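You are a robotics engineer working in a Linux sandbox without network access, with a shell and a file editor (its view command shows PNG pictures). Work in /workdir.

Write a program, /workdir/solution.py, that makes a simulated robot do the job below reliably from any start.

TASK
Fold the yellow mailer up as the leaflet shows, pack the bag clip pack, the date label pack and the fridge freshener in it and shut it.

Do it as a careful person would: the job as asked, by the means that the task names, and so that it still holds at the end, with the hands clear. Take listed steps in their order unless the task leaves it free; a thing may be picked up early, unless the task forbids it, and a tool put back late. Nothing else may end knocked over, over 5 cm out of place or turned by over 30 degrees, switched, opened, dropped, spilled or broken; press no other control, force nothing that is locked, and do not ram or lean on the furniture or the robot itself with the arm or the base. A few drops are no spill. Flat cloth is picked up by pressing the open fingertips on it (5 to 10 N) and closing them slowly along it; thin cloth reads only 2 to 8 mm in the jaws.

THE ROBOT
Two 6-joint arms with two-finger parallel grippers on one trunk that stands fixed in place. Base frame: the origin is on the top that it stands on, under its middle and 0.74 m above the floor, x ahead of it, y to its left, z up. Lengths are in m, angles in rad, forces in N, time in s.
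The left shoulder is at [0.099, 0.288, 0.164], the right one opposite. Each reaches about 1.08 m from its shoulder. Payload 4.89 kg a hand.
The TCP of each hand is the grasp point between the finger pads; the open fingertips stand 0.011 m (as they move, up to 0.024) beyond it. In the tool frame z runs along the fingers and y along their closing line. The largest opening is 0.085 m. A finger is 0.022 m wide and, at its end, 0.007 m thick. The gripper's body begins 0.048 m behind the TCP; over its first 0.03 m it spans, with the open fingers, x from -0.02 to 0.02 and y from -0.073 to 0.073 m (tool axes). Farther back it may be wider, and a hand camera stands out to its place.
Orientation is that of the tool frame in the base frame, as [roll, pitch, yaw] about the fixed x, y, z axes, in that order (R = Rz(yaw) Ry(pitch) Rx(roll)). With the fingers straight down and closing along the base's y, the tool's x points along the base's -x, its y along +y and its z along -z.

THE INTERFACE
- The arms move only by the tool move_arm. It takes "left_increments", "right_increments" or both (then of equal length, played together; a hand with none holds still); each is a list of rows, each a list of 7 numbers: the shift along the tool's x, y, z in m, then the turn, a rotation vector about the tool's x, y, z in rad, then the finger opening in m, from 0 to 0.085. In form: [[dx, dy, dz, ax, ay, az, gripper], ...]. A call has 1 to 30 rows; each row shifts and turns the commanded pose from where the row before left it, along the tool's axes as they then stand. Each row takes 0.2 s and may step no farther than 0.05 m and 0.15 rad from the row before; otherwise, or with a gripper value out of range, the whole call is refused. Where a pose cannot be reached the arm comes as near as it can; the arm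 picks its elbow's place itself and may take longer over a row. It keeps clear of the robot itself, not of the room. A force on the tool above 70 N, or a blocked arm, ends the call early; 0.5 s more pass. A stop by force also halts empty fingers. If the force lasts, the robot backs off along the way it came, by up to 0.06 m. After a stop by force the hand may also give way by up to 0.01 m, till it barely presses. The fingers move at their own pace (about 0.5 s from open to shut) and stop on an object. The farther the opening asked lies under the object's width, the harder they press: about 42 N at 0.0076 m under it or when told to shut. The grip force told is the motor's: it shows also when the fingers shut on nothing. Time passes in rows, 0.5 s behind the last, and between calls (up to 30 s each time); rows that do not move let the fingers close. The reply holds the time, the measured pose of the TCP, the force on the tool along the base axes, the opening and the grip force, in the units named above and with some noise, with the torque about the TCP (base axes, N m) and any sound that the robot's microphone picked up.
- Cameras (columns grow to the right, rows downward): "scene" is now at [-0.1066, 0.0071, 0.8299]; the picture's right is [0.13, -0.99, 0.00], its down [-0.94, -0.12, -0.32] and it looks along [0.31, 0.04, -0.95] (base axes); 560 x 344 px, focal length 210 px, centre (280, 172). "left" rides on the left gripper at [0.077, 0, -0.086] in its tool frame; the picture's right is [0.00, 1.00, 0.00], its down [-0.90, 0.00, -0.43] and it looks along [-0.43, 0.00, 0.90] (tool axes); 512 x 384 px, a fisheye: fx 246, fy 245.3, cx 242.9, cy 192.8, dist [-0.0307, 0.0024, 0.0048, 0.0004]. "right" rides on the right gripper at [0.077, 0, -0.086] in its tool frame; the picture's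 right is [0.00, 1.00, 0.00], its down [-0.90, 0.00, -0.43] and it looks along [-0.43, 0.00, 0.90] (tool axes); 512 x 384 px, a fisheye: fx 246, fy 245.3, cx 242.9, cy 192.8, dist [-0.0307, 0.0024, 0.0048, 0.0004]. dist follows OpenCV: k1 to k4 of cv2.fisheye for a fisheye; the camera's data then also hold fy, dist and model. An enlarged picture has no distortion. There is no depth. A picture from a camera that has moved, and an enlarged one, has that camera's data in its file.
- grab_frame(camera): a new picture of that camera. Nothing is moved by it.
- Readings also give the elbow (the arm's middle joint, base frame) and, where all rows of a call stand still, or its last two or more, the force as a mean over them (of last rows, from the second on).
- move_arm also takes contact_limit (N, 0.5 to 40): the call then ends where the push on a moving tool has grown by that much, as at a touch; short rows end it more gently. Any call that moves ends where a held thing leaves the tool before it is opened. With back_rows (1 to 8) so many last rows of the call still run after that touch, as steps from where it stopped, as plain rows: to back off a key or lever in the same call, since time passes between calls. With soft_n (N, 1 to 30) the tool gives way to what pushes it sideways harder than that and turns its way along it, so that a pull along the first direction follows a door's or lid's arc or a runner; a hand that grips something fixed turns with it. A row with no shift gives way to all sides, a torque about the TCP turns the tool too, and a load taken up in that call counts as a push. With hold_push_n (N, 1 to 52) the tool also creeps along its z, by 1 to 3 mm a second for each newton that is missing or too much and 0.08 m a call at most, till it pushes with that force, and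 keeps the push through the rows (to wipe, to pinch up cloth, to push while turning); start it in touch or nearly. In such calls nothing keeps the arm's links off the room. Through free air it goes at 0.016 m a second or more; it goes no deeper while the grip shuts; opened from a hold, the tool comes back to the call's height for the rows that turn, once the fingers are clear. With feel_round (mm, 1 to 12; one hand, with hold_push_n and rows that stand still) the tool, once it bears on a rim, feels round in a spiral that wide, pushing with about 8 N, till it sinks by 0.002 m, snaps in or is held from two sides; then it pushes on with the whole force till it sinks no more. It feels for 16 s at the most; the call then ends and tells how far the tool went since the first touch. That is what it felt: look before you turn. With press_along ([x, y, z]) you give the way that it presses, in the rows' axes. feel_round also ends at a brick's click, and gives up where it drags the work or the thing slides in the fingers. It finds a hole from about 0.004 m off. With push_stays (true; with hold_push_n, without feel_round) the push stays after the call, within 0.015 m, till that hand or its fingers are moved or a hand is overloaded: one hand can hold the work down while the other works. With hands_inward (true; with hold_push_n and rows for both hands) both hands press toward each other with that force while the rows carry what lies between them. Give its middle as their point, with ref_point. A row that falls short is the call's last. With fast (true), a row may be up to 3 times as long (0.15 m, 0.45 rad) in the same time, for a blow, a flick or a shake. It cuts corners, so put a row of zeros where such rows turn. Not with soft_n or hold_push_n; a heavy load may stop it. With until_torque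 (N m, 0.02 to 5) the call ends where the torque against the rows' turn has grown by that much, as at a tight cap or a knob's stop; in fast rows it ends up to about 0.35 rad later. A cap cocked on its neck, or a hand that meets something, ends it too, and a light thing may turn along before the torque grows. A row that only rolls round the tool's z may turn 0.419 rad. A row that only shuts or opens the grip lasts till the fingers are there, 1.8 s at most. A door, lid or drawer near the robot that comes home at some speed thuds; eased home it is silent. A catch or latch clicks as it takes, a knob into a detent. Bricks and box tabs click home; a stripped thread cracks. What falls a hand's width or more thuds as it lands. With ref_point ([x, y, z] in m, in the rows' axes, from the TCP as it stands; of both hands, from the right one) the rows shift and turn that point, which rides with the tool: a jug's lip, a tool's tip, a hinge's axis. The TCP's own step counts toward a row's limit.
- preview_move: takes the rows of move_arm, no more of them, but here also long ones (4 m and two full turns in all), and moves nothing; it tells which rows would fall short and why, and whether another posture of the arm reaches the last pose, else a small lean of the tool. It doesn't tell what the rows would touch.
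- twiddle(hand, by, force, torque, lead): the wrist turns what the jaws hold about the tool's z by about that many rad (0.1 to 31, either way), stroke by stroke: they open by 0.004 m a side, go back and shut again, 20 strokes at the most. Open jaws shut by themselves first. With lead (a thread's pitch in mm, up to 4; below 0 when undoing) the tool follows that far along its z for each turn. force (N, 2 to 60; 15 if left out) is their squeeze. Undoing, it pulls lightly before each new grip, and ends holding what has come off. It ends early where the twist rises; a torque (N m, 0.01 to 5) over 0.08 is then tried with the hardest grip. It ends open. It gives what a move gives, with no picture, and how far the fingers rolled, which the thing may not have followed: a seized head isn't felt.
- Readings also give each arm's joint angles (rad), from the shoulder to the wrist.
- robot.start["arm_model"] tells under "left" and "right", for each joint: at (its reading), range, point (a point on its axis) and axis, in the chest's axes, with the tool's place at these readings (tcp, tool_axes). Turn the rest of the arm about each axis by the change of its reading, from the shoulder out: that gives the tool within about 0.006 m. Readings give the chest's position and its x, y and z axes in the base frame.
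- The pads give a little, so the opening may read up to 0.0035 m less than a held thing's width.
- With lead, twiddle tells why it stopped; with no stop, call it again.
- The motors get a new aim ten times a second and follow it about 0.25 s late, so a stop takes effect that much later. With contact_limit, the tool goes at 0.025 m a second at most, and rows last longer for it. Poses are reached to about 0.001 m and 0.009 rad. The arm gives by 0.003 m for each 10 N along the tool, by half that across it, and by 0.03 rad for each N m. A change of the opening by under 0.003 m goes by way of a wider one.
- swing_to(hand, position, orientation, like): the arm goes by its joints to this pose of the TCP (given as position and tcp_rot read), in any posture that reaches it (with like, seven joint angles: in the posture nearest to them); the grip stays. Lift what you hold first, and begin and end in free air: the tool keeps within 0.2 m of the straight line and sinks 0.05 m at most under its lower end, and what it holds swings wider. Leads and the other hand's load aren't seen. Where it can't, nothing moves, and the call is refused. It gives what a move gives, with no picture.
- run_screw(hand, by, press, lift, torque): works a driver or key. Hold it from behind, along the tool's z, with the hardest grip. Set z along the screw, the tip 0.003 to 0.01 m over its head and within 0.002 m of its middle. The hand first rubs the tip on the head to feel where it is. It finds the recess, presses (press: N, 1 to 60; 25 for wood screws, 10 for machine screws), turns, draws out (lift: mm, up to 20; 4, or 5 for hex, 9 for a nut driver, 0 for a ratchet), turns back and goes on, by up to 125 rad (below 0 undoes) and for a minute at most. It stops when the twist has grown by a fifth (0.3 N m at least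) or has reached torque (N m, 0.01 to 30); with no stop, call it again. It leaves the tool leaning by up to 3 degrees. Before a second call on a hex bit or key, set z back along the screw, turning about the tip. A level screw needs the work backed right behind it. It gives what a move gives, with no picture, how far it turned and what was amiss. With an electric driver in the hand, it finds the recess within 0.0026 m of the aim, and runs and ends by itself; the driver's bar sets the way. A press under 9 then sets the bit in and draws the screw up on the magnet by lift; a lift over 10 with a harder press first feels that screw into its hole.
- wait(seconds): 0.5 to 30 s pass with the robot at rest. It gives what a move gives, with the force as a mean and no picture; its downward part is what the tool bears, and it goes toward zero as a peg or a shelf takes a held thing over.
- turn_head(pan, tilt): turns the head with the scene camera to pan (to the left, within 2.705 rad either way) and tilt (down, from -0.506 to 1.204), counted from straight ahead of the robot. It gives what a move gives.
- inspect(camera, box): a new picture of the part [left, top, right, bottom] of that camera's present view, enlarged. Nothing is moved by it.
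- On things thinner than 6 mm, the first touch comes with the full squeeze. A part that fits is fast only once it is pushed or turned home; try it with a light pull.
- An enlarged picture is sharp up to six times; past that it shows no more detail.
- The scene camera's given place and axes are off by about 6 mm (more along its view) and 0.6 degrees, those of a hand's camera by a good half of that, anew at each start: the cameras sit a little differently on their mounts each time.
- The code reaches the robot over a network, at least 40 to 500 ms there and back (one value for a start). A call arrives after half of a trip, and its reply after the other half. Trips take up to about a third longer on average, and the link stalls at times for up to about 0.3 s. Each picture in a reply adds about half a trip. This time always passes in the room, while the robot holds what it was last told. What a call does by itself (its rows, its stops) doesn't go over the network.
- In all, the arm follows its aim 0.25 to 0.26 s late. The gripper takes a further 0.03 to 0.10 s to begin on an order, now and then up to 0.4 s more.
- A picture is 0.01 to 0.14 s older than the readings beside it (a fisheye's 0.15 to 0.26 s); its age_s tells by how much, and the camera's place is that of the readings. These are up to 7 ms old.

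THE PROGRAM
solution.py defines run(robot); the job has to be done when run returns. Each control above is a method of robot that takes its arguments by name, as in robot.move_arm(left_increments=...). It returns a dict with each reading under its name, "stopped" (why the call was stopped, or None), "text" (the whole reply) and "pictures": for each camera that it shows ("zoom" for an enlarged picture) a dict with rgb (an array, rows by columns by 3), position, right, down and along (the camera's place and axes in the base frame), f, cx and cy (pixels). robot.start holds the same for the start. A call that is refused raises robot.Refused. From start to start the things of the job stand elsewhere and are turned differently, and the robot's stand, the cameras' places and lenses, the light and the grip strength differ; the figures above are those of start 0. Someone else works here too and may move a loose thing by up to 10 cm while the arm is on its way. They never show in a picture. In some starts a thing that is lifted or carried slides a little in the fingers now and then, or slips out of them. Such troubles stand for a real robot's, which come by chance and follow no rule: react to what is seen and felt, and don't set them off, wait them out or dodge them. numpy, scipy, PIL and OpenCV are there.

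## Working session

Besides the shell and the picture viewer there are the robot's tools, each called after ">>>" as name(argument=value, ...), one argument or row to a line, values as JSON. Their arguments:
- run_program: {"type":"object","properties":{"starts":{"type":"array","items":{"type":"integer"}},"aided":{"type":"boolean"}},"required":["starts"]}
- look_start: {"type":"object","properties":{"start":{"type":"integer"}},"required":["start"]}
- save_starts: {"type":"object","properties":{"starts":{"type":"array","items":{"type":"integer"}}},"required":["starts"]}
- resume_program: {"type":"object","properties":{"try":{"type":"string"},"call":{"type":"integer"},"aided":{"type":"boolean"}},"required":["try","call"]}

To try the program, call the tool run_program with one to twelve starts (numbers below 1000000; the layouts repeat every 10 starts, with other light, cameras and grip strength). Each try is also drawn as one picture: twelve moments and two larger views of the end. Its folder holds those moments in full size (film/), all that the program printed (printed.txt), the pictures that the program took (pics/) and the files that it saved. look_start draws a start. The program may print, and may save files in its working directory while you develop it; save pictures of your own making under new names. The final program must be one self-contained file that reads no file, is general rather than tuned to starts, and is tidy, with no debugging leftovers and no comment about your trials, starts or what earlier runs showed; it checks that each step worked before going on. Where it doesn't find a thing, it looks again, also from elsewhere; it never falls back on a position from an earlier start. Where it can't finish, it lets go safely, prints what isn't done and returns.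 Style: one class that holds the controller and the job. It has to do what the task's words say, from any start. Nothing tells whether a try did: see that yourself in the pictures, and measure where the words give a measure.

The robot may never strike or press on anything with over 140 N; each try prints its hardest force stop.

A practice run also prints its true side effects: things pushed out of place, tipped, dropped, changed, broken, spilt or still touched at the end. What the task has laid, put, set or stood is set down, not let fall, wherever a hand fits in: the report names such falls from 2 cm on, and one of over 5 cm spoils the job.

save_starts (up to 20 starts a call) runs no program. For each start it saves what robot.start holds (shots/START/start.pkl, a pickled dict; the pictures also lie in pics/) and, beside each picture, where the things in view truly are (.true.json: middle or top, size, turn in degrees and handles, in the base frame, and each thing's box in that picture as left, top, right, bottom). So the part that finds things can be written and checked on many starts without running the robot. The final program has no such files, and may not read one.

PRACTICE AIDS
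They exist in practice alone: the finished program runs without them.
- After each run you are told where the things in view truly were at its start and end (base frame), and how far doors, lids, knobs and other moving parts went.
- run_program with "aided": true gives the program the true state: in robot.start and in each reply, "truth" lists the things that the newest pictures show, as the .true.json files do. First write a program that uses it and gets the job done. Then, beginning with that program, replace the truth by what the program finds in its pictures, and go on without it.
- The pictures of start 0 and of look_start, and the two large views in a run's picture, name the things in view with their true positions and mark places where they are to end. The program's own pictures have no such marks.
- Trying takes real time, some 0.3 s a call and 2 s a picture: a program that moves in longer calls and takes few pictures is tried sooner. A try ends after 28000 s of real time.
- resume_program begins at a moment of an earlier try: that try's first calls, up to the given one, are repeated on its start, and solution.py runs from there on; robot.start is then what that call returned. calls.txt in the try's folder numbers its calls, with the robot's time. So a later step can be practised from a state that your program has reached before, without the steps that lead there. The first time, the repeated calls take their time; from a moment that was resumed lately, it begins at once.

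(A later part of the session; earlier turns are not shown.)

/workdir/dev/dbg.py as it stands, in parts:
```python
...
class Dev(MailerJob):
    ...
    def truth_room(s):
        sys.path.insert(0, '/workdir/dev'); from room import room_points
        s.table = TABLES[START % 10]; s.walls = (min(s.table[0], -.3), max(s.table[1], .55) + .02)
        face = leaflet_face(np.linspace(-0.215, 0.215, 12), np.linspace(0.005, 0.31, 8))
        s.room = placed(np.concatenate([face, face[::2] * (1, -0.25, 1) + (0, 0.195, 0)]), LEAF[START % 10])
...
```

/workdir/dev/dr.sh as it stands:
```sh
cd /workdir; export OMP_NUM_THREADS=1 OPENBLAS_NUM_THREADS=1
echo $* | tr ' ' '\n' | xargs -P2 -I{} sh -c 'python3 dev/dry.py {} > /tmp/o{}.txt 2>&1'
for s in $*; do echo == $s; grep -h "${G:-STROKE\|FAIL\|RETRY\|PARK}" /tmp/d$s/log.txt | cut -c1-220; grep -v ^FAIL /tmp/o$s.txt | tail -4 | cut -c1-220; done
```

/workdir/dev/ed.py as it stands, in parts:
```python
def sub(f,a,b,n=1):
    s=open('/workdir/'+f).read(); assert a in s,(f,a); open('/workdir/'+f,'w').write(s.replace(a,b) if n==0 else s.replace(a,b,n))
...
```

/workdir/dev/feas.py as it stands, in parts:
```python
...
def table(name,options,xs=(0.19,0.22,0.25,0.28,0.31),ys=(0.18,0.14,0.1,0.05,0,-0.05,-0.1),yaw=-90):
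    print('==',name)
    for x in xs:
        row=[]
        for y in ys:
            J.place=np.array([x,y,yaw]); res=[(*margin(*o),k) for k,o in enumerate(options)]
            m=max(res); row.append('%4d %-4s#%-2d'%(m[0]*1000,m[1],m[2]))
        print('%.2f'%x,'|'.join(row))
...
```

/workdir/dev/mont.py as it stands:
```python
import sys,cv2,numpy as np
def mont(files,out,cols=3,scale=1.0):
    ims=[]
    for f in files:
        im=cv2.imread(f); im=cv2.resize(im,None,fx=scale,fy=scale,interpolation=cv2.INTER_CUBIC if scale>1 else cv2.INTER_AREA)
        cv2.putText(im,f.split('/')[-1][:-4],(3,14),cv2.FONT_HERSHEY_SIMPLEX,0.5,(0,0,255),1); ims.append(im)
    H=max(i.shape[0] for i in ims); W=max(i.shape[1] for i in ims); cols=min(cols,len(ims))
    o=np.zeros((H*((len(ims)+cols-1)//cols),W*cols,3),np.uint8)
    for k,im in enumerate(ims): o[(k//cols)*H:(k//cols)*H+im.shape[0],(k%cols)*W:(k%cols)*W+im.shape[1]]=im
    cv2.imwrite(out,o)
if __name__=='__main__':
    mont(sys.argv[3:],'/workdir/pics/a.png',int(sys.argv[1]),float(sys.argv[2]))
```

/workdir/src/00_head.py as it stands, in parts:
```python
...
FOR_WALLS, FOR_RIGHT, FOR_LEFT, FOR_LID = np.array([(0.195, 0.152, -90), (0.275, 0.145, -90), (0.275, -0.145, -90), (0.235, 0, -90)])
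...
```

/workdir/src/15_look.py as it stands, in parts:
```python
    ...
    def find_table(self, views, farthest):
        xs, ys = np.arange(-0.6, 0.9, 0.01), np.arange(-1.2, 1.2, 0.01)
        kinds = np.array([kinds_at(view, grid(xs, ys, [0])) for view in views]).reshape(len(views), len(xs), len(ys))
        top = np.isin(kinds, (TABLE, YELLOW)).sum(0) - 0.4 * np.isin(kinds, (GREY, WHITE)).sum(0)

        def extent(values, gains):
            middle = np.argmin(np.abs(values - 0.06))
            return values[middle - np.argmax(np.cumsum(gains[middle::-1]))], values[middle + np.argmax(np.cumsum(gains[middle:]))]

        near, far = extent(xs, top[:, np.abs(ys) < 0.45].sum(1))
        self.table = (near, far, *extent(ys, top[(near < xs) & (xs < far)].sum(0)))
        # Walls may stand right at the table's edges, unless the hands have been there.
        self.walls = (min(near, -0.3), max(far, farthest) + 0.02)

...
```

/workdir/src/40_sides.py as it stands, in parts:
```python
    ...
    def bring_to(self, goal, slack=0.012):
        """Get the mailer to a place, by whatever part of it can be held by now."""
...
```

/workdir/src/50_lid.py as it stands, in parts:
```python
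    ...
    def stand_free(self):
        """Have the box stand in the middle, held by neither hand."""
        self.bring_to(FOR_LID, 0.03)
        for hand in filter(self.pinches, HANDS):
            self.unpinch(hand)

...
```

```bash
cd /workdir; cat src/40_sides.py
```

```text
    # ---- Moving the box by one of its walls ----

    def box_room(self, hand, grip, route):
        """The room that an arm has while it leads the box along a route with this grip."""
        here, rooms = self.place, []
        for self.place in route:
            pose = self.at(*grip)
            room = self.room_for(hand, [pose], self.arm(OTHER[hand], self.rest_poses(OTHER[hand])[0]))
            if room > -1:
                room = min(room, point_gap(tuple(part[:9] for part in self.arm(hand, pose)), self.obstacles()))
            rooms.append(room)
        self.place = here
        return min(rooms)

    def squeeze(self, hand, thickness):
        """Shut the fingers, all in one go so that they press with their whole force, on a wall this thick."""
        self.go(hand, self.shifted(hand, 0, 0.0))
        if not -0.0022 < self.reply[hand + "_gripper_width"] - thickness < 0.002:
            raise Failed("the fingers missed the wall")

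    def pinch_side(self, hand):
        """Take hold of the finished side wall on this hand's side."""
        if not self.pinches(hand):
            grip = self.at(*self.side_grip(1 if hand == "right" else -1), 0.035)
            self.draw_back()
            self.make_way(hand)
            self.travel(hand, self.backed(grip, 0.07))
            self.confirm()
            self.go(hand, grip, step=0.015)
            self.squeeze(hand, DOUBLE_WALL)

    def pinch_front(self, hand, grip, look=False):
        """Take the front wall between the fingers from above, which stands it upright."""
        tip, tool, _ = self.at(grip[0] - 0.012 * Y, grip[1])
        self.travel(hand, (tip + 0.055 * UP, tool, 0.05))
        if look:
            self.confirm()
        self.go(hand, *[(tip + height * UP, tool, 0.05) for height in (0.04, 0.025, 0.01, 0)], self.at(*grip, 0.035))
        self.squeeze(hand, CARD)
        self.creases["front"] = 82

    def lead(self, hand, grip, goal):
        """Slide the box, held by a wall, to another place."""
        poses = []
        for self.place in route_between(self.place, goal):
            poses.append(self.at(*grip[:2]))
        self.go(hand, *poses, poses[-1])

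    def unpinch(self, hand):
        self.go(hand, self.shifted(hand, 0, 0.035))
        self.go(hand, self.shifted(hand, 0.065 * UP), step=0.025)

    def shift_box(self, goal):
        route = route_between(self.place, goal)
        grips = [(hand, (np.array([x, -HALF_Y, 0.045]), axes(-UP, camera)))
                 for hand in HANDS for x in (0.05, -0.05) for camera in (X, -X)]
        hand, grip = max(grips, key=lambda each: self.box_room(*each, route[[0, len(route) // 2, -1]]))
        self.draw_back()
        self.make_way(hand)
        self.pinch_front(hand, grip, look=True)
        self.lead(hand, grip, goal)
        self.unpinch(hand)

    def bring_to(self, goal, slack=0.012):
        """Get the mailer to a place, by whatever part of it can be held by now."""
        self.place[2] = goal[2] + (self.place[2] - goal[2] + 180) % 360 - 180
        if np.abs((self.place - goal) / (slack, slack, 400 * slack)).max() < 1:
            return
        if self.locked:
            route = route_between(self.place, goal)
            side = max(self.locked[::-1], key=lambda side: min(0.01, self.box_room(HANDS[side > 0], self.side_grip(side), route[[0, -1]])))
            hand = HANDS[side > 0]
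            if self.pinches(OTHER[hand]):
                self.unpinch(OTHER[hand])
            self.pinch_side(hand)
            self.draw_back()
            self.make_way(hand)
            self.lead(hand, self.side_grip(side), goal)
            self.go(hand, self.shifted(hand, -0.003 * UP))
        elif self.creases["front"] > 55:
            self.shift_box(goal)
        else:
            self.draw_back()
            return self.slide_blank()
        self.locate()

    # ---- Ears and side walls ----

    def side_hold(self, side):
        """For the first side the other hand presses the floor down; for the second it pinches the first."""
        return self.on_top(np.array([-0.055, 0, CARD]), leaning(-Y, 4, -Y), 0.05) if side > 0 else None

    def fold_ear(self, side, end):
        hand, wall = HANDS[side > 0], "back" if end > 0 else "front"
        path = [self.at(*pose) for pose in ear_path(side, end, self.creases[wall], 156)]
        self.hold_and_approach(OTHER[hand], self.side_hold(side), self.backed(path[0], 0.04))
        self.loose = (ear := (wall + " ear", side),)
        self.go(hand, *path, path[-1], step=0.014)
        self.check("ear", hand)
        self.go(hand, *path[-3:12:-2], path[12], self.backed(path[12], 0.09), step=0.02)
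        self.creases[ear] = 80
        self.locate()
        self.expect(self.creases[ear] > 74, "an ear does not stay in")

    def scoop_side(self, side):
        self.loose = (("outer", side), ("inner", side))
        self.scoop(HANDS[side > 0], self.side_hold(side), np.array([side * 0.18, 0, 0]), side * X, SIDE_END - 0.18, 50, (-Y,))
        self.creases["top", side], self.creases["inner", side] = 5, 15
        self.locate()

    def raise_side(self, side):
        """Stand the inner wall up, pinch it, and lift the outer wall by it."""
        hand, out, hinge = HANDS[side > 0], side * X, np.array([side * 0.18, 0, 0])
        start, length = self.free_edge(("inner", side), SIDE_END * out, hinge, out)
        tool, outward = leaning(out, 10, -Y), turn(UP, self.place[2]) @ out
        overlap = min(0.016, self.under_edge(hinge, out, start, length, tool))
        first = self.at(*pad_on_edge(hinge, out, start, length, tool, 0.06, overlap))
        self.hold_and_approach(OTHER[hand], self.side_hold(side), self.backed((first[0] + 0.008 * outward, *first[1:]), 0.04))
        self.loose = (("outer", side), ("inner", side))
        self.go(hand, *[self.backed((first[0] + 0.008 * outward, *first[1:]), back) for back in (0.008, 0)])
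        self.lean_on(hand, outward, 5, 0.025)
        off = self.aim[hand][0] - first[0]
        poses = [self.at(*pad_on_edge(hinge, out, angle, length, tool, 0.06, np.interp(angle, (45, 80), (overlap, 0.03))))
                 for angle in start + (80 - start) * np.linspace(0, 1, 20)[1:] ** 1.3]

        def pinched(angle, lean, opening=0.0):
            a, tool = np.radians(angle), leaning(out, lean, -Y)
            crease = HALF_X * out + (WALL_TOP - HALF_X + 0.003) * (np.cos(a) * out + np.sin(a) * UP) + CARD / 2 * UP
            return self.at(crease - 0.043 * tool[:, 2], tool, opening)

        self.go(hand, *[(tip + off, *rest) for tip, *rest in poses], pinched(0, 10, 0.04), pinched(0, 10, 0.03))
        self.check("standing", hand)
        self.squeeze(hand, CARD)
        self.go(hand, *[pinched(angle, np.interp(angle, (0, 75), (10, -12))) for angle in range(5, 76, 5)], step=0.012)
        self.check("up", hand)
        self.go(hand, pinched(60, 0), pinched(45, 10))
        self.go(hand, self.shifted(hand, 0, 0.06))
        self.go(hand, self.backed(self.shifted(hand, 0.015 * outward), 0.05))
        self.creases.update({("outer", side): 36, ("top", side): 8, ("inner", side): 24})
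        self.locate()
        self.expect(self.creases["outer", side] > 22, "a side wall has not come up")

    def roll_side(self, side):
        """Stand a side wall up and roll its inner wall over till it nearly meets the ears."""
        hand = HANDS[side > 0]
        path = [self.at(*pose) for pose in roll_path(side, self.creases["outer", side] - 10)]
        self.hold_and_approach(OTHER[hand], self.side_hold(side), self.backed(path[0], 0.05))
        self.loose = (("outer", side), ("inner", side))
        self.go(hand, *path[:-5], step=0.012)
        self.go(hand, *path[-5:], path[-1], step=0.006)
        self.check("rolled", hand)
        self.creases.update({("outer", side): 88, ("top", side): 16, ("inner", side): 108, ("front ear", side): 90, ("back ear", side): 90})

    def hold_back_wall(self, hand):
        """From the side, pinch the back wall and its open ear, which stands the wall upright."""
        out = X if hand == "right" else -X
        tip, tool = 0.091 * out + (0, HALF_Y, 0.028), leaning(out, 55, out)
        wide = self.at(tip + 0.014 * Y, tool, 0.065)
        self.travel(hand, self.backed(wide, 0.085))
        self.go(hand, wide, self.at(tip, tool, 0.04), step=0.02)
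        self.squeeze(hand, CARD)
        self.creases["back"] = 88

    def side_grip(self, side, lean=-3, height=0.03):
        return np.array([side * 0.0995, 0, height]), turn(X, lean) @ axes(-UP, -Y)

    def lock_side(self, side):
        """Pinch the rolled wall flat, then slide down it till the palm presses its top and the tabs click home."""
        hand = HANDS[side > 0]
        tip, tool = self.side_grip(side, 18, 0.036)
        self.go(hand, self.at(tip - side * 0.0135 * X + 0.006 * UP, tool, 0.042), self.at(tip - side * 0.0065 * X, tool, 0.036), step=0.006)
        clicks = self.clicks
        for lean in (18, 10, 24):
            self.go(hand, self.shifted(hand, 0, 0.0))
            self.go(hand, self.at(tip, tool))
            self.check("shut", hand)
            self.go(hand, self.at(tip, tool, 0.014))
            self.go(hand, self.at(*self.side_grip(side, lean, 0.016), 0.014), step=0.006)
            self.go(hand, self.shifted(hand, 0, DOUBLE_WALL - 0.001))
            for _ in range(9):
                if self.clicks >= clicks + 2 or self.force(hand)[2] > 42:
                    break
                self.go(hand, *[self.shifted(hand, -0.0035 * UP)] * 2)
            self.check("pressed", hand)
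            self.go(hand, self.shifted(hand, 0.003 * UP), self.shifted(hand, 0.006 * UP, 0.016))
            self.go(hand, self.at(tip, tool, 0.016), step=0.008)
            if self.clicks >= clicks + 2:
                break
        self.expect(self.clicks > clicks, "the tabs of a side wall did not click home")
        self.go(hand, self.at(*self.side_grip(side), 0.016), step=0.008)
        self.squeeze(hand, DOUBLE_WALL)
        self.creases.update({("outer", side): 90, ("top", side): 79, ("inner", side): 101, "front": 83, "back": 83})
        self.locked.append(side)
        self.loose = ()

    def bend_lid_back(self, hand):
        """Bend the lid back a little, out of the way of the hands."""
        hinge, tool = np.array([-0.05, HALF_Y, WALL]), leaning(-Y, 30, -Y)
        path = [self.at(on_panel(hinge, -Y, angle, 0.085, tool), tool) for angle in (55, 70, 85, 100, 115, 130, 140, 140)]
        self.hold_and_approach(OTHER[hand], None, path[0])
        self.loose = ("lid", "flap")
        self.go(hand, *path[1:], step=0.02)
        self.check("lid back", hand)
        self.go(hand, *path[-3:1:-1])
        self.creases["lid"] = -15
        self.locate()
        self.expect(self.creases["back"] + self.creases["lid"] < 80, "the lid does not stay back")

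    def side_wall(self, side):
        """Ears in, outer wall up, inner wall rolled in till its tabs click."""
        if side < 0 and self.creases["back"] + self.creases["lid"] > 80 and self.creases["outer", side] < 22:
            self.bend_lid_back("left")
        self.bring_to(FOR_RIGHT if side > 0 else FOR_LEFT)
        for end, ear in ((1, "back ear"), (-1, "front ear")):
            if self.creases[ear, side] < 74:
                self.fold_ear(side, end)
        if self.creases["outer", side] < 22:
            if self.edge_height(("inner", side), SIDE_END * side * X) < 0.012:
                self.scoop_side(side)
            self.raise_side(side)
        self.roll_side(side)
        if side > 0:
            # The wall's top only clears the ears while front and back wall stand upright; later the first side sees to that.
            self.release("left", 0.1)
            self.pinch_front("left", (np.array([-0.04, -HALF_Y, 0.045]), axes(-UP, -X)))
            self.unpinch("left")
            self.hold_back_wall("left")
        self.lock_side(side)
        self.draw_back()
        self.locate()
```

```bash
cd /workdir; sleep 120; cat /tmp/dr_all.txt; for s in 0 2 3 4 9 6 7 8; do echo == $s; cat /tmp/o$s.txt | cut -c1-200 | tail -8; done
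```

```text
== 0
  tight 718.4 ['travel', 'approach'] (np.float64(-0.043), 'room', 'left')
  tight 729.2 ['fold_wing', 'shut'] (np.float64(-0.035), 'room', 'left')
  tight 746.4 ['fold_flap', 'shut'] (np.float64(0.002), 'other', 'left')
  tight 754.8 ['travel', 'hold_and_approach'] (np.float64(-0.002), 'room', 'left')
  tight 761.6 ['travel', 'hold_and_approach'] (np.float64(-0.021), 'room', 'left')
  tight 763.2 ['lower_lid', 'shut'] (np.float64(-0.014), 'room', 'left')
The mailer is folded, packed and shut.
clock 795.0 calls 338 cpu 34.8 [  0.235   0.    -90.   ] {}
== 2
  tight 741.0 ['fold_wing', 'shut'] (np.float64(-0.035), 'room', 'right')
  tight 752.6 ['travel', 'approach'] (np.float64(-0.043), 'room', 'left')
  tight 763.4 ['fold_wing', 'shut'] (np.float64(-0.035), 'room', 'left')
  tight 780.6 ['fold_flap', 'shut'] (np.float64(0.002), 'other', 'left')
  tight 795.8 ['travel', 'hold_and_approach'] (np.float64(-0.021), 'room', 'left')
  tight 797.8 ['lower_lid', 'shut'] (np.float64(-0.014), 'room', 'left')
The mailer is folded, packed and shut.
clock 829.6 calls 353 cpu 47.1 [  0.235   0.    -90.   ] {}
== 3
  tight 1.6 ['travel', 'lookouts'] (np.float64(-0.049), 'room', 'left')
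Not done: laying the blank out, the front wall, the back wall, the right side wall, the left side wall, packing the date label pack, packing the fridge freshener, packing the bag clip pack, shutting t
clock 18.0 calls 6 cpu 98.2 [ 0.232  0.069 76.   ] {'date': array([  0.053,  -0.198, -74.   ]), 'frid': array([ 0.287,  0.451, 50.   ]), 'bag ': array([  0.182,  -0.338, -71.   ])}
== 4
  tight 710.6 ['fold_wing', 'shut'] (np.float64(-0.035), 'room', 'right')
  tight 722.2 ['travel', 'approach'] (np.float64(-0.043), 'room', 'left')
  tight 733.0 ['fold_wing', 'shut'] (np.float64(-0.035), 'room', 'left')
  tight 750.0 ['fold_flap', 'shut'] (np.float64(0.002), 'other', 'left')
  tight 765.2 ['travel', 'hold_and_approach'] (np.float64(-0.021), 'room', 'left')
  tight 766.8 ['lower_lid', 'shut'] (np.float64(-0.014), 'room', 'left')
The mailer is folded, packed and shut.
clock 798.6 calls 343 cpu 33.1 [  0.235   0.    -90.   ] {}
== 9
== 6
== 7
clock 132.8 calls 46 cpu 11.3 [  0.19   0.18 -90.  ] {'frid': array([  -0.013,   -0.657, -106.   ]), 'date': array([-0.08,  0.21,  0.  ]), 'bag ': array([ 0.12 , -0.715,  0.   ])}
== 8
cat: /tmp/o8.txt: No such file or directory
```

```bash
cd /workdir; cat dev/room.py | head -40; python3 dev/mont.py 2 1.3 shots/7/pics/000_scene.png shots/7/pics/000_left.png shots/3/pics/000_scene.png shots/3/pics/000_left.png 2>&1 | tail -1; ls shots/7/pics
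```

```text
import json,numpy as np
from scipy.spatial.transform import Rotation
def room_points(n):
    """leaflet + wall from the truth, for dry runs"""
    L={5:(0.427,-0.448,-101),6:(0.469,-0.49,-102),7:(0.343,-0.623,-104),8:(0.444,-0.553,-101)}
    if n%10 not in L: return np.zeros((0,3))
    x,y,a=L[n%10]; R=Rotation.from_euler('z',a,degrees=True).as_matrix()
    P=[(u,v,z) for u in np.linspace(-.21,.21,12) for z in np.linspace(0.01,.265,8) for v in (-.0965+z*0.35,.0965-z*0.35)]
    W=[({7:0.60}.get(n%10,0.63),y,z) for y in np.arange(-0.5,0.6,0.05) for z in np.arange(0.05,0.7,0.05)]
    return np.concatenate([np.array(P)@R.T+(x,y,0),W])
000_left.json
000_left.png
000_left.true.json
000_right.json
000_right.png
000_right.true.json
000_scene.json
000_scene.png
000_scene.true.json
```

View /workdir/pics/a.png

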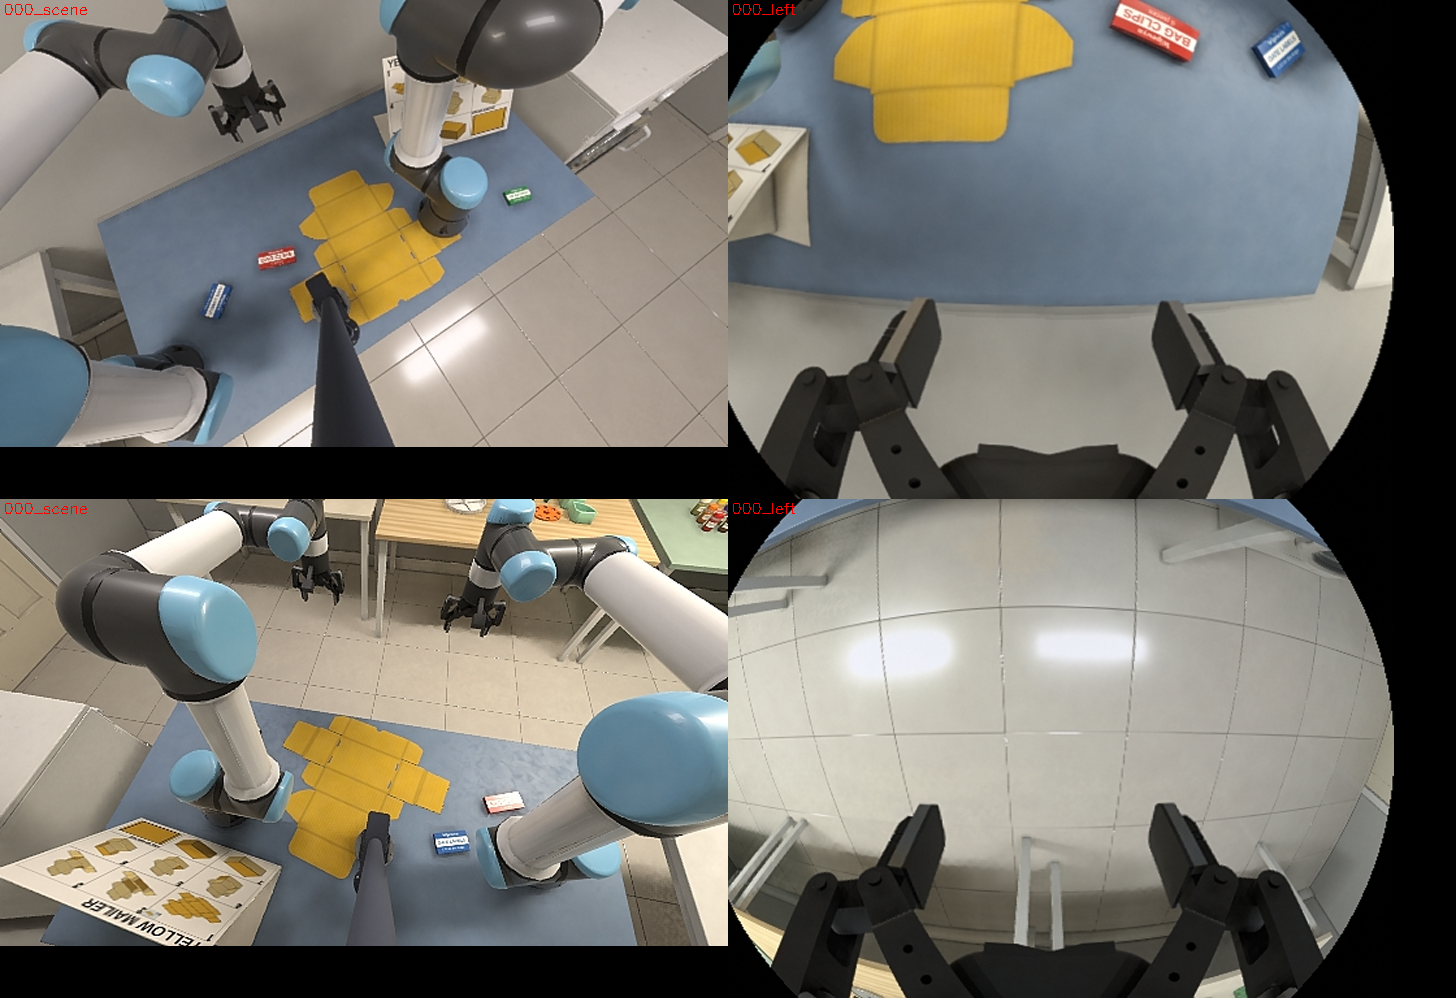

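```bash
cd /workdir; pkill -f dry.py; cat > /tmp/e.py <<'E'
import sys; sys.path.insert(0,'/workdir/dev')
from ed import *
sub('src/15_look.py','''        # Walls may stand right at the table's edges, unless the hands have been there.
        self.walls = (min(near, -0.3), max(far, farthest) + 0.02)''','''        # A wall may stand right at the table's far edge, unless a hand has been beyond it.
        self.walls = (min(near, -0.3), far + (0.015 if farthest < far + 0.03 else 0.45))''')
sub('dev/dbg.py',"s.walls = (min(s.table[0], -.3), max(s.table[1], .55) + .02)","s.walls = (min(s.table[0], -.3), s.table[1] + (.015 if s.table[1] > .5 else .45))")
sub('src/50_lid.py','''        self.bring_to(FOR_LID, 0.03)''','''        self.bring_to(FOR_LID - (max(0, 0.625 - self.walls[1]), 0, 0), 0.02)''')
E
python3 /tmp/e.py; sh dev/mk.sh; timeout 570 sh dev/dr.sh 7 3 9 6 8 0
```

```text
== 7
PARK date label pack ('right', (-1, 0, 0), array([-0.055,  0.21 ,  0.   ]))
PARK bag clip pack ('left', (1, 0, 0), array([-0.08,  0.16,  0.  ]))
PARK bag clip pack ('left', (1, 0, 0), array([0.445, 0.385, 0.   ]))
STROKE [  0.038  -0.175 -93.   ] 29 29 [(array([-124.,   88.,    5.]), np.float64(-0.4)), (array([122., 190.,   5.]), np.float64(-0.4))]
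PARK fridge freshener ('right', (1, 15, 0), array([ 0.145, -0.015,  0.   ]))
  tight 337.4 ['release', 'side_wall'] (np.float64(0.002), 'other', 'left')
  tight 778.8 ['fold_flap', 'shut'] (np.float64(0.002), 'other', 'left')
The mailer is folded, packed and shut.
clock 827.2 calls 353 cpu 16.6 [  0.205   0.    -90.   ] {}
== 3
PARK date label pack ('left', (-1, 0, 0), array([-0.17 ,  0.025,  0.   ]))
PARK fridge freshener ('left', (-1, 15, 0), array([-0.195,  0.05 ,  0.   ]))
PARK bag clip pack None
  note RETRY there is no free way for the left hand ['lay_out', 'slide_blank', 'put_aside', 'take', 'travel', 'plan']
PARK date label pack ('left', (-1, 0, 0), array([-0.17 ,  0.025,  0.   ]))
PARK fridge freshener ('left', (-1, 15, 0), array([-0.195,  0.05 ,  0.   ]))
PARK bag clip pack None
  note RETRY there is no free way for the left hand ['lay_out', 'slide_blank', 'put_aside', 'take', 'travel', 'plan']
PARK date label pack ('left', (-1, 0, 0), array([-0.17 ,  0.025,  0.   ]))
PARK fridge freshener ('left', (-1, 15, 0), array([-0.195,  0.05 ,  0.   ]))
PARK bag clip pack None
  note RETRY there is no free way for the left hand ['lay_out', 'slide_blank', 'put_aside', 'take', 'travel', 'plan']
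PARK date label pack ('left', (-1, 0, 0), array([-0.17 ,  0.025,  0.   ]))
PARK fridge freshener ('left', (-1, 15, 0), array([-0.195,  0.05 ,  0.   ]))
PARK bag clip pack None
  note RETRY there is no free way for the left hand ['lay_out', 'slide_blank', 'put_aside', 'take', 'travel', 'plan']
PARK date label pack ('left', (-1, 0, 0), array([-0.17 ,  0.025,  0.   ]))
PARK fridge freshener ('left', (-1, 15, 0), array([-0.195,  0.05 ,  0.   ]))
PARK bag clip pack None
  note RETRY there is no free way for the left hand ['lay_out', 'slide_blank', 'put_aside', 'take', 'travel', 'plan']
PARK date label pack ('left', (-1, 0, 0), array([-0.17 ,  0.025,  0.   ]))
PARK fridge freshener ('left', (-1, 15, 0), array([-0.195,  0.05 ,  0.   ]))
PARK bag clip pack None
  note RETRY there is no free way for the left hand ['lay_out', 'slide_blank', 'put_aside', 'take', 'travel', 'plan']
Not done: laying the blank out, the front wall, the back wall, the right side wall, the left side wall, packing the date label pack, packing the fridge freshener, packing the bag clip pack, shutting the lid (there is no 
clock 18.0 calls 6 cpu 105.4 [ 0.232  0.069 76.   ] {'date': array([  0.053,  -0.198, -74.   ]), 'frid': array([ 0.287,  0.451, 50.   ]), 'bag ': array([  0.182,  -0.338, -71.   ])}
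== 9
PARK date label pack None
PARK fridge freshener None
PARK drag date label pack [  0.217  -0.343 121.   ] [  0.255  -0.34  121.   ]
PARK date label pack ('left', (1, 15, 0), array([ -0.195,   0.035, 180.   ]))
PARK fridge freshener None
  note RETRY there is no free way for the right hand ['lay_out', 'slide_blank', 'put_aside', 'take', 'make_way', 'travel', 'plan']
PARK date label pack ('left', (1, 15, 0), array([ -0.195,   0.035, 180.   ]))
PARK fridge freshener None
  note RETRY there is no free way for the left hand ['lay_out', 'slide_blank', 'put_aside', 'carry', 'travel', 'plan']
PARK fridge freshener None
PARK date label pack ('left', (1, 15, 0), array([ -0.195,   0.035, 180.   ]))
  note RETRY there is no free way for the left hand ['lay_out', 'slide_blank', 'put_aside', 'carry', 'travel', 'plan']
PARK fridge freshener None
PARK date label pack ('left', (1, 15, 0), array([ -0.195,   0.035, 180.   ]))
  note RETRY there is no free way for the left hand ['lay_out', 'slide_blank', 'put_aside', 'carry', 'travel', 'plan']
PARK fridge freshener None
PARK date label pack ('left', (1, 15, 0), array([ -0.195,   0.035, 180.   ]))
  note RETRY there is no free way for the left hand ['lay_out', 'slide_blank', 'put_aside', 'carry', 'travel', 'plan']
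PARK fridge freshener None
PARK date label pack ('left', (1, 15, 0), array([ -0.195,   0.035, 180.   ]))
  note RETRY there is no free way for the left hand ['lay_out', 'slide_blank', 'put_aside', 'carry', 'travel', 'plan']
Not done: laying the blank out, the front wall, the back wall, the right side wall, the left side wall, packing the date label pack, packing the fridge freshener, packing the bag clip pack, shutting the lid (there is no 
clock 145.8 calls 73 cpu 83.3 [  0.202  -0.008 101.   ] {'frid': array([ 0.183,  0.369, 88.   ]), 'bag ': array([  0.078,  -0.279, 113.   ]), 'date': array([  0.255,  -0.34 , 121.   ])}
== 6
PARK date label pack ('right', (1, 0, 0), array([0.435, 0.385, 0.   ]))
PARK fridge freshener ('left', (-1, 0, 0), array([0.435, 0.385, 0.   ]))
PARK fridge freshener None
PARK drag fridge freshener [  0.231  -0.327 -81.   ] [  0.26  -0.34 -81.  ]
PARK fridge freshener None
PARK drag fridge freshener [  0.26  -0.34 -81.  ] [  0.285  -0.365 -81.   ]
PARK fridge freshener ('right', (1, 30, 0), array([  0.235,  -0.64 , 225.   ]))
STROKE [   0.17    -0.064 -115.   ] 20 20 [(array([-50., 272.,   2.]), np.float64(-0.1)), (array([140.,   0.,   5.]), np.float64(-0.4))]
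PARK bag clip pack ('left', (-1, 15, 0), array([ 0.16,  0.01, 45.  ]))
  tight 353.6 ['release', 'side_wall'] (np.float64(0.002), 'other', 'left')
  tight 770.0 ['fold_flap', 'shut'] (np.float64(0.002), 'other', 'left')
The mailer is folded, packed and shut.
clock 818.8 calls 357 cpu 36.9 [  0.235   0.    -90.   ] {}
== 8
PARK date label pack None
PARK bag clip pack ('left', (-1, 15, 0), array([-0.04 ,  0.135,  0.   ]))
PARK date label pack None
PARK drag date label pack [   0.154    0.31  -151.   ] [   0.185    0.26  -151.   ]
PARK date label pack ('right', (1, 0, 0), array([0.435, 0.385, 0.   ]))
STROKE [   0.179   -0.065 -111.   ] 20 20 [(array([-50., 272.,   2.]), np.float64(-0.1)), (array([140.,  -0.,   5.]), np.float64(-0.4))]
PARK fridge freshener None
PARK drag fridge freshener [  0.196  -0.426 176.   ] [  0.235  -0.34  176.   ]
  note RETRY there is no free way for the left hand ['pack_in', 'take', 'travel', 'plan']
  tight 664.2 ['travel', 'make_way'] (np.float64(0.001), 'other', 'right')
  tight 766.4 ['fold_flap', 'shut'] (np.float64(0.002), 'other', 'left')
The mailer is folded, packed and shut.
clock 815.0 calls 353 cpu 32.9 [  0.235   0.    -90.   ] {}
== 0
PARK date label pack ('right', (-1, 15, 0), array([-0.195, -0.04 ,  0.   ]))
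PARK fridge freshener None
PARK bag clip pack ('left', (1, 0, 0), array([ -0.17 ,   0.035, 135.   ]))
PARK fridge freshener None
PARK bag clip pack ('left', (1, 0, 0), array([-0.045, -0.215,  0.   ]))
PARK fridge freshener None
PARK drag fridge freshener [0.195 0.426 0.   ] [0.33 0.51 0.  ]
STROKE [  0.229   0.067 110.   ] 42 42 [(array([ 60., -93.,   5.]), np.float64(-0.4)), (array([-124.,   88.,    5.]), np.float64(-0.4))]
  tight 335.8 ['release', 'side_wall'] (np.float64(0.002), 'other', 'left')
  tight 741.2 ['fold_flap', 'shut'] (np.float64(0.002), 'other', 'left')
The mailer is folded, packed and shut.
clock 789.8 calls 337 cpu 39.7 [  0.235   0.    -90.   ] {}
```

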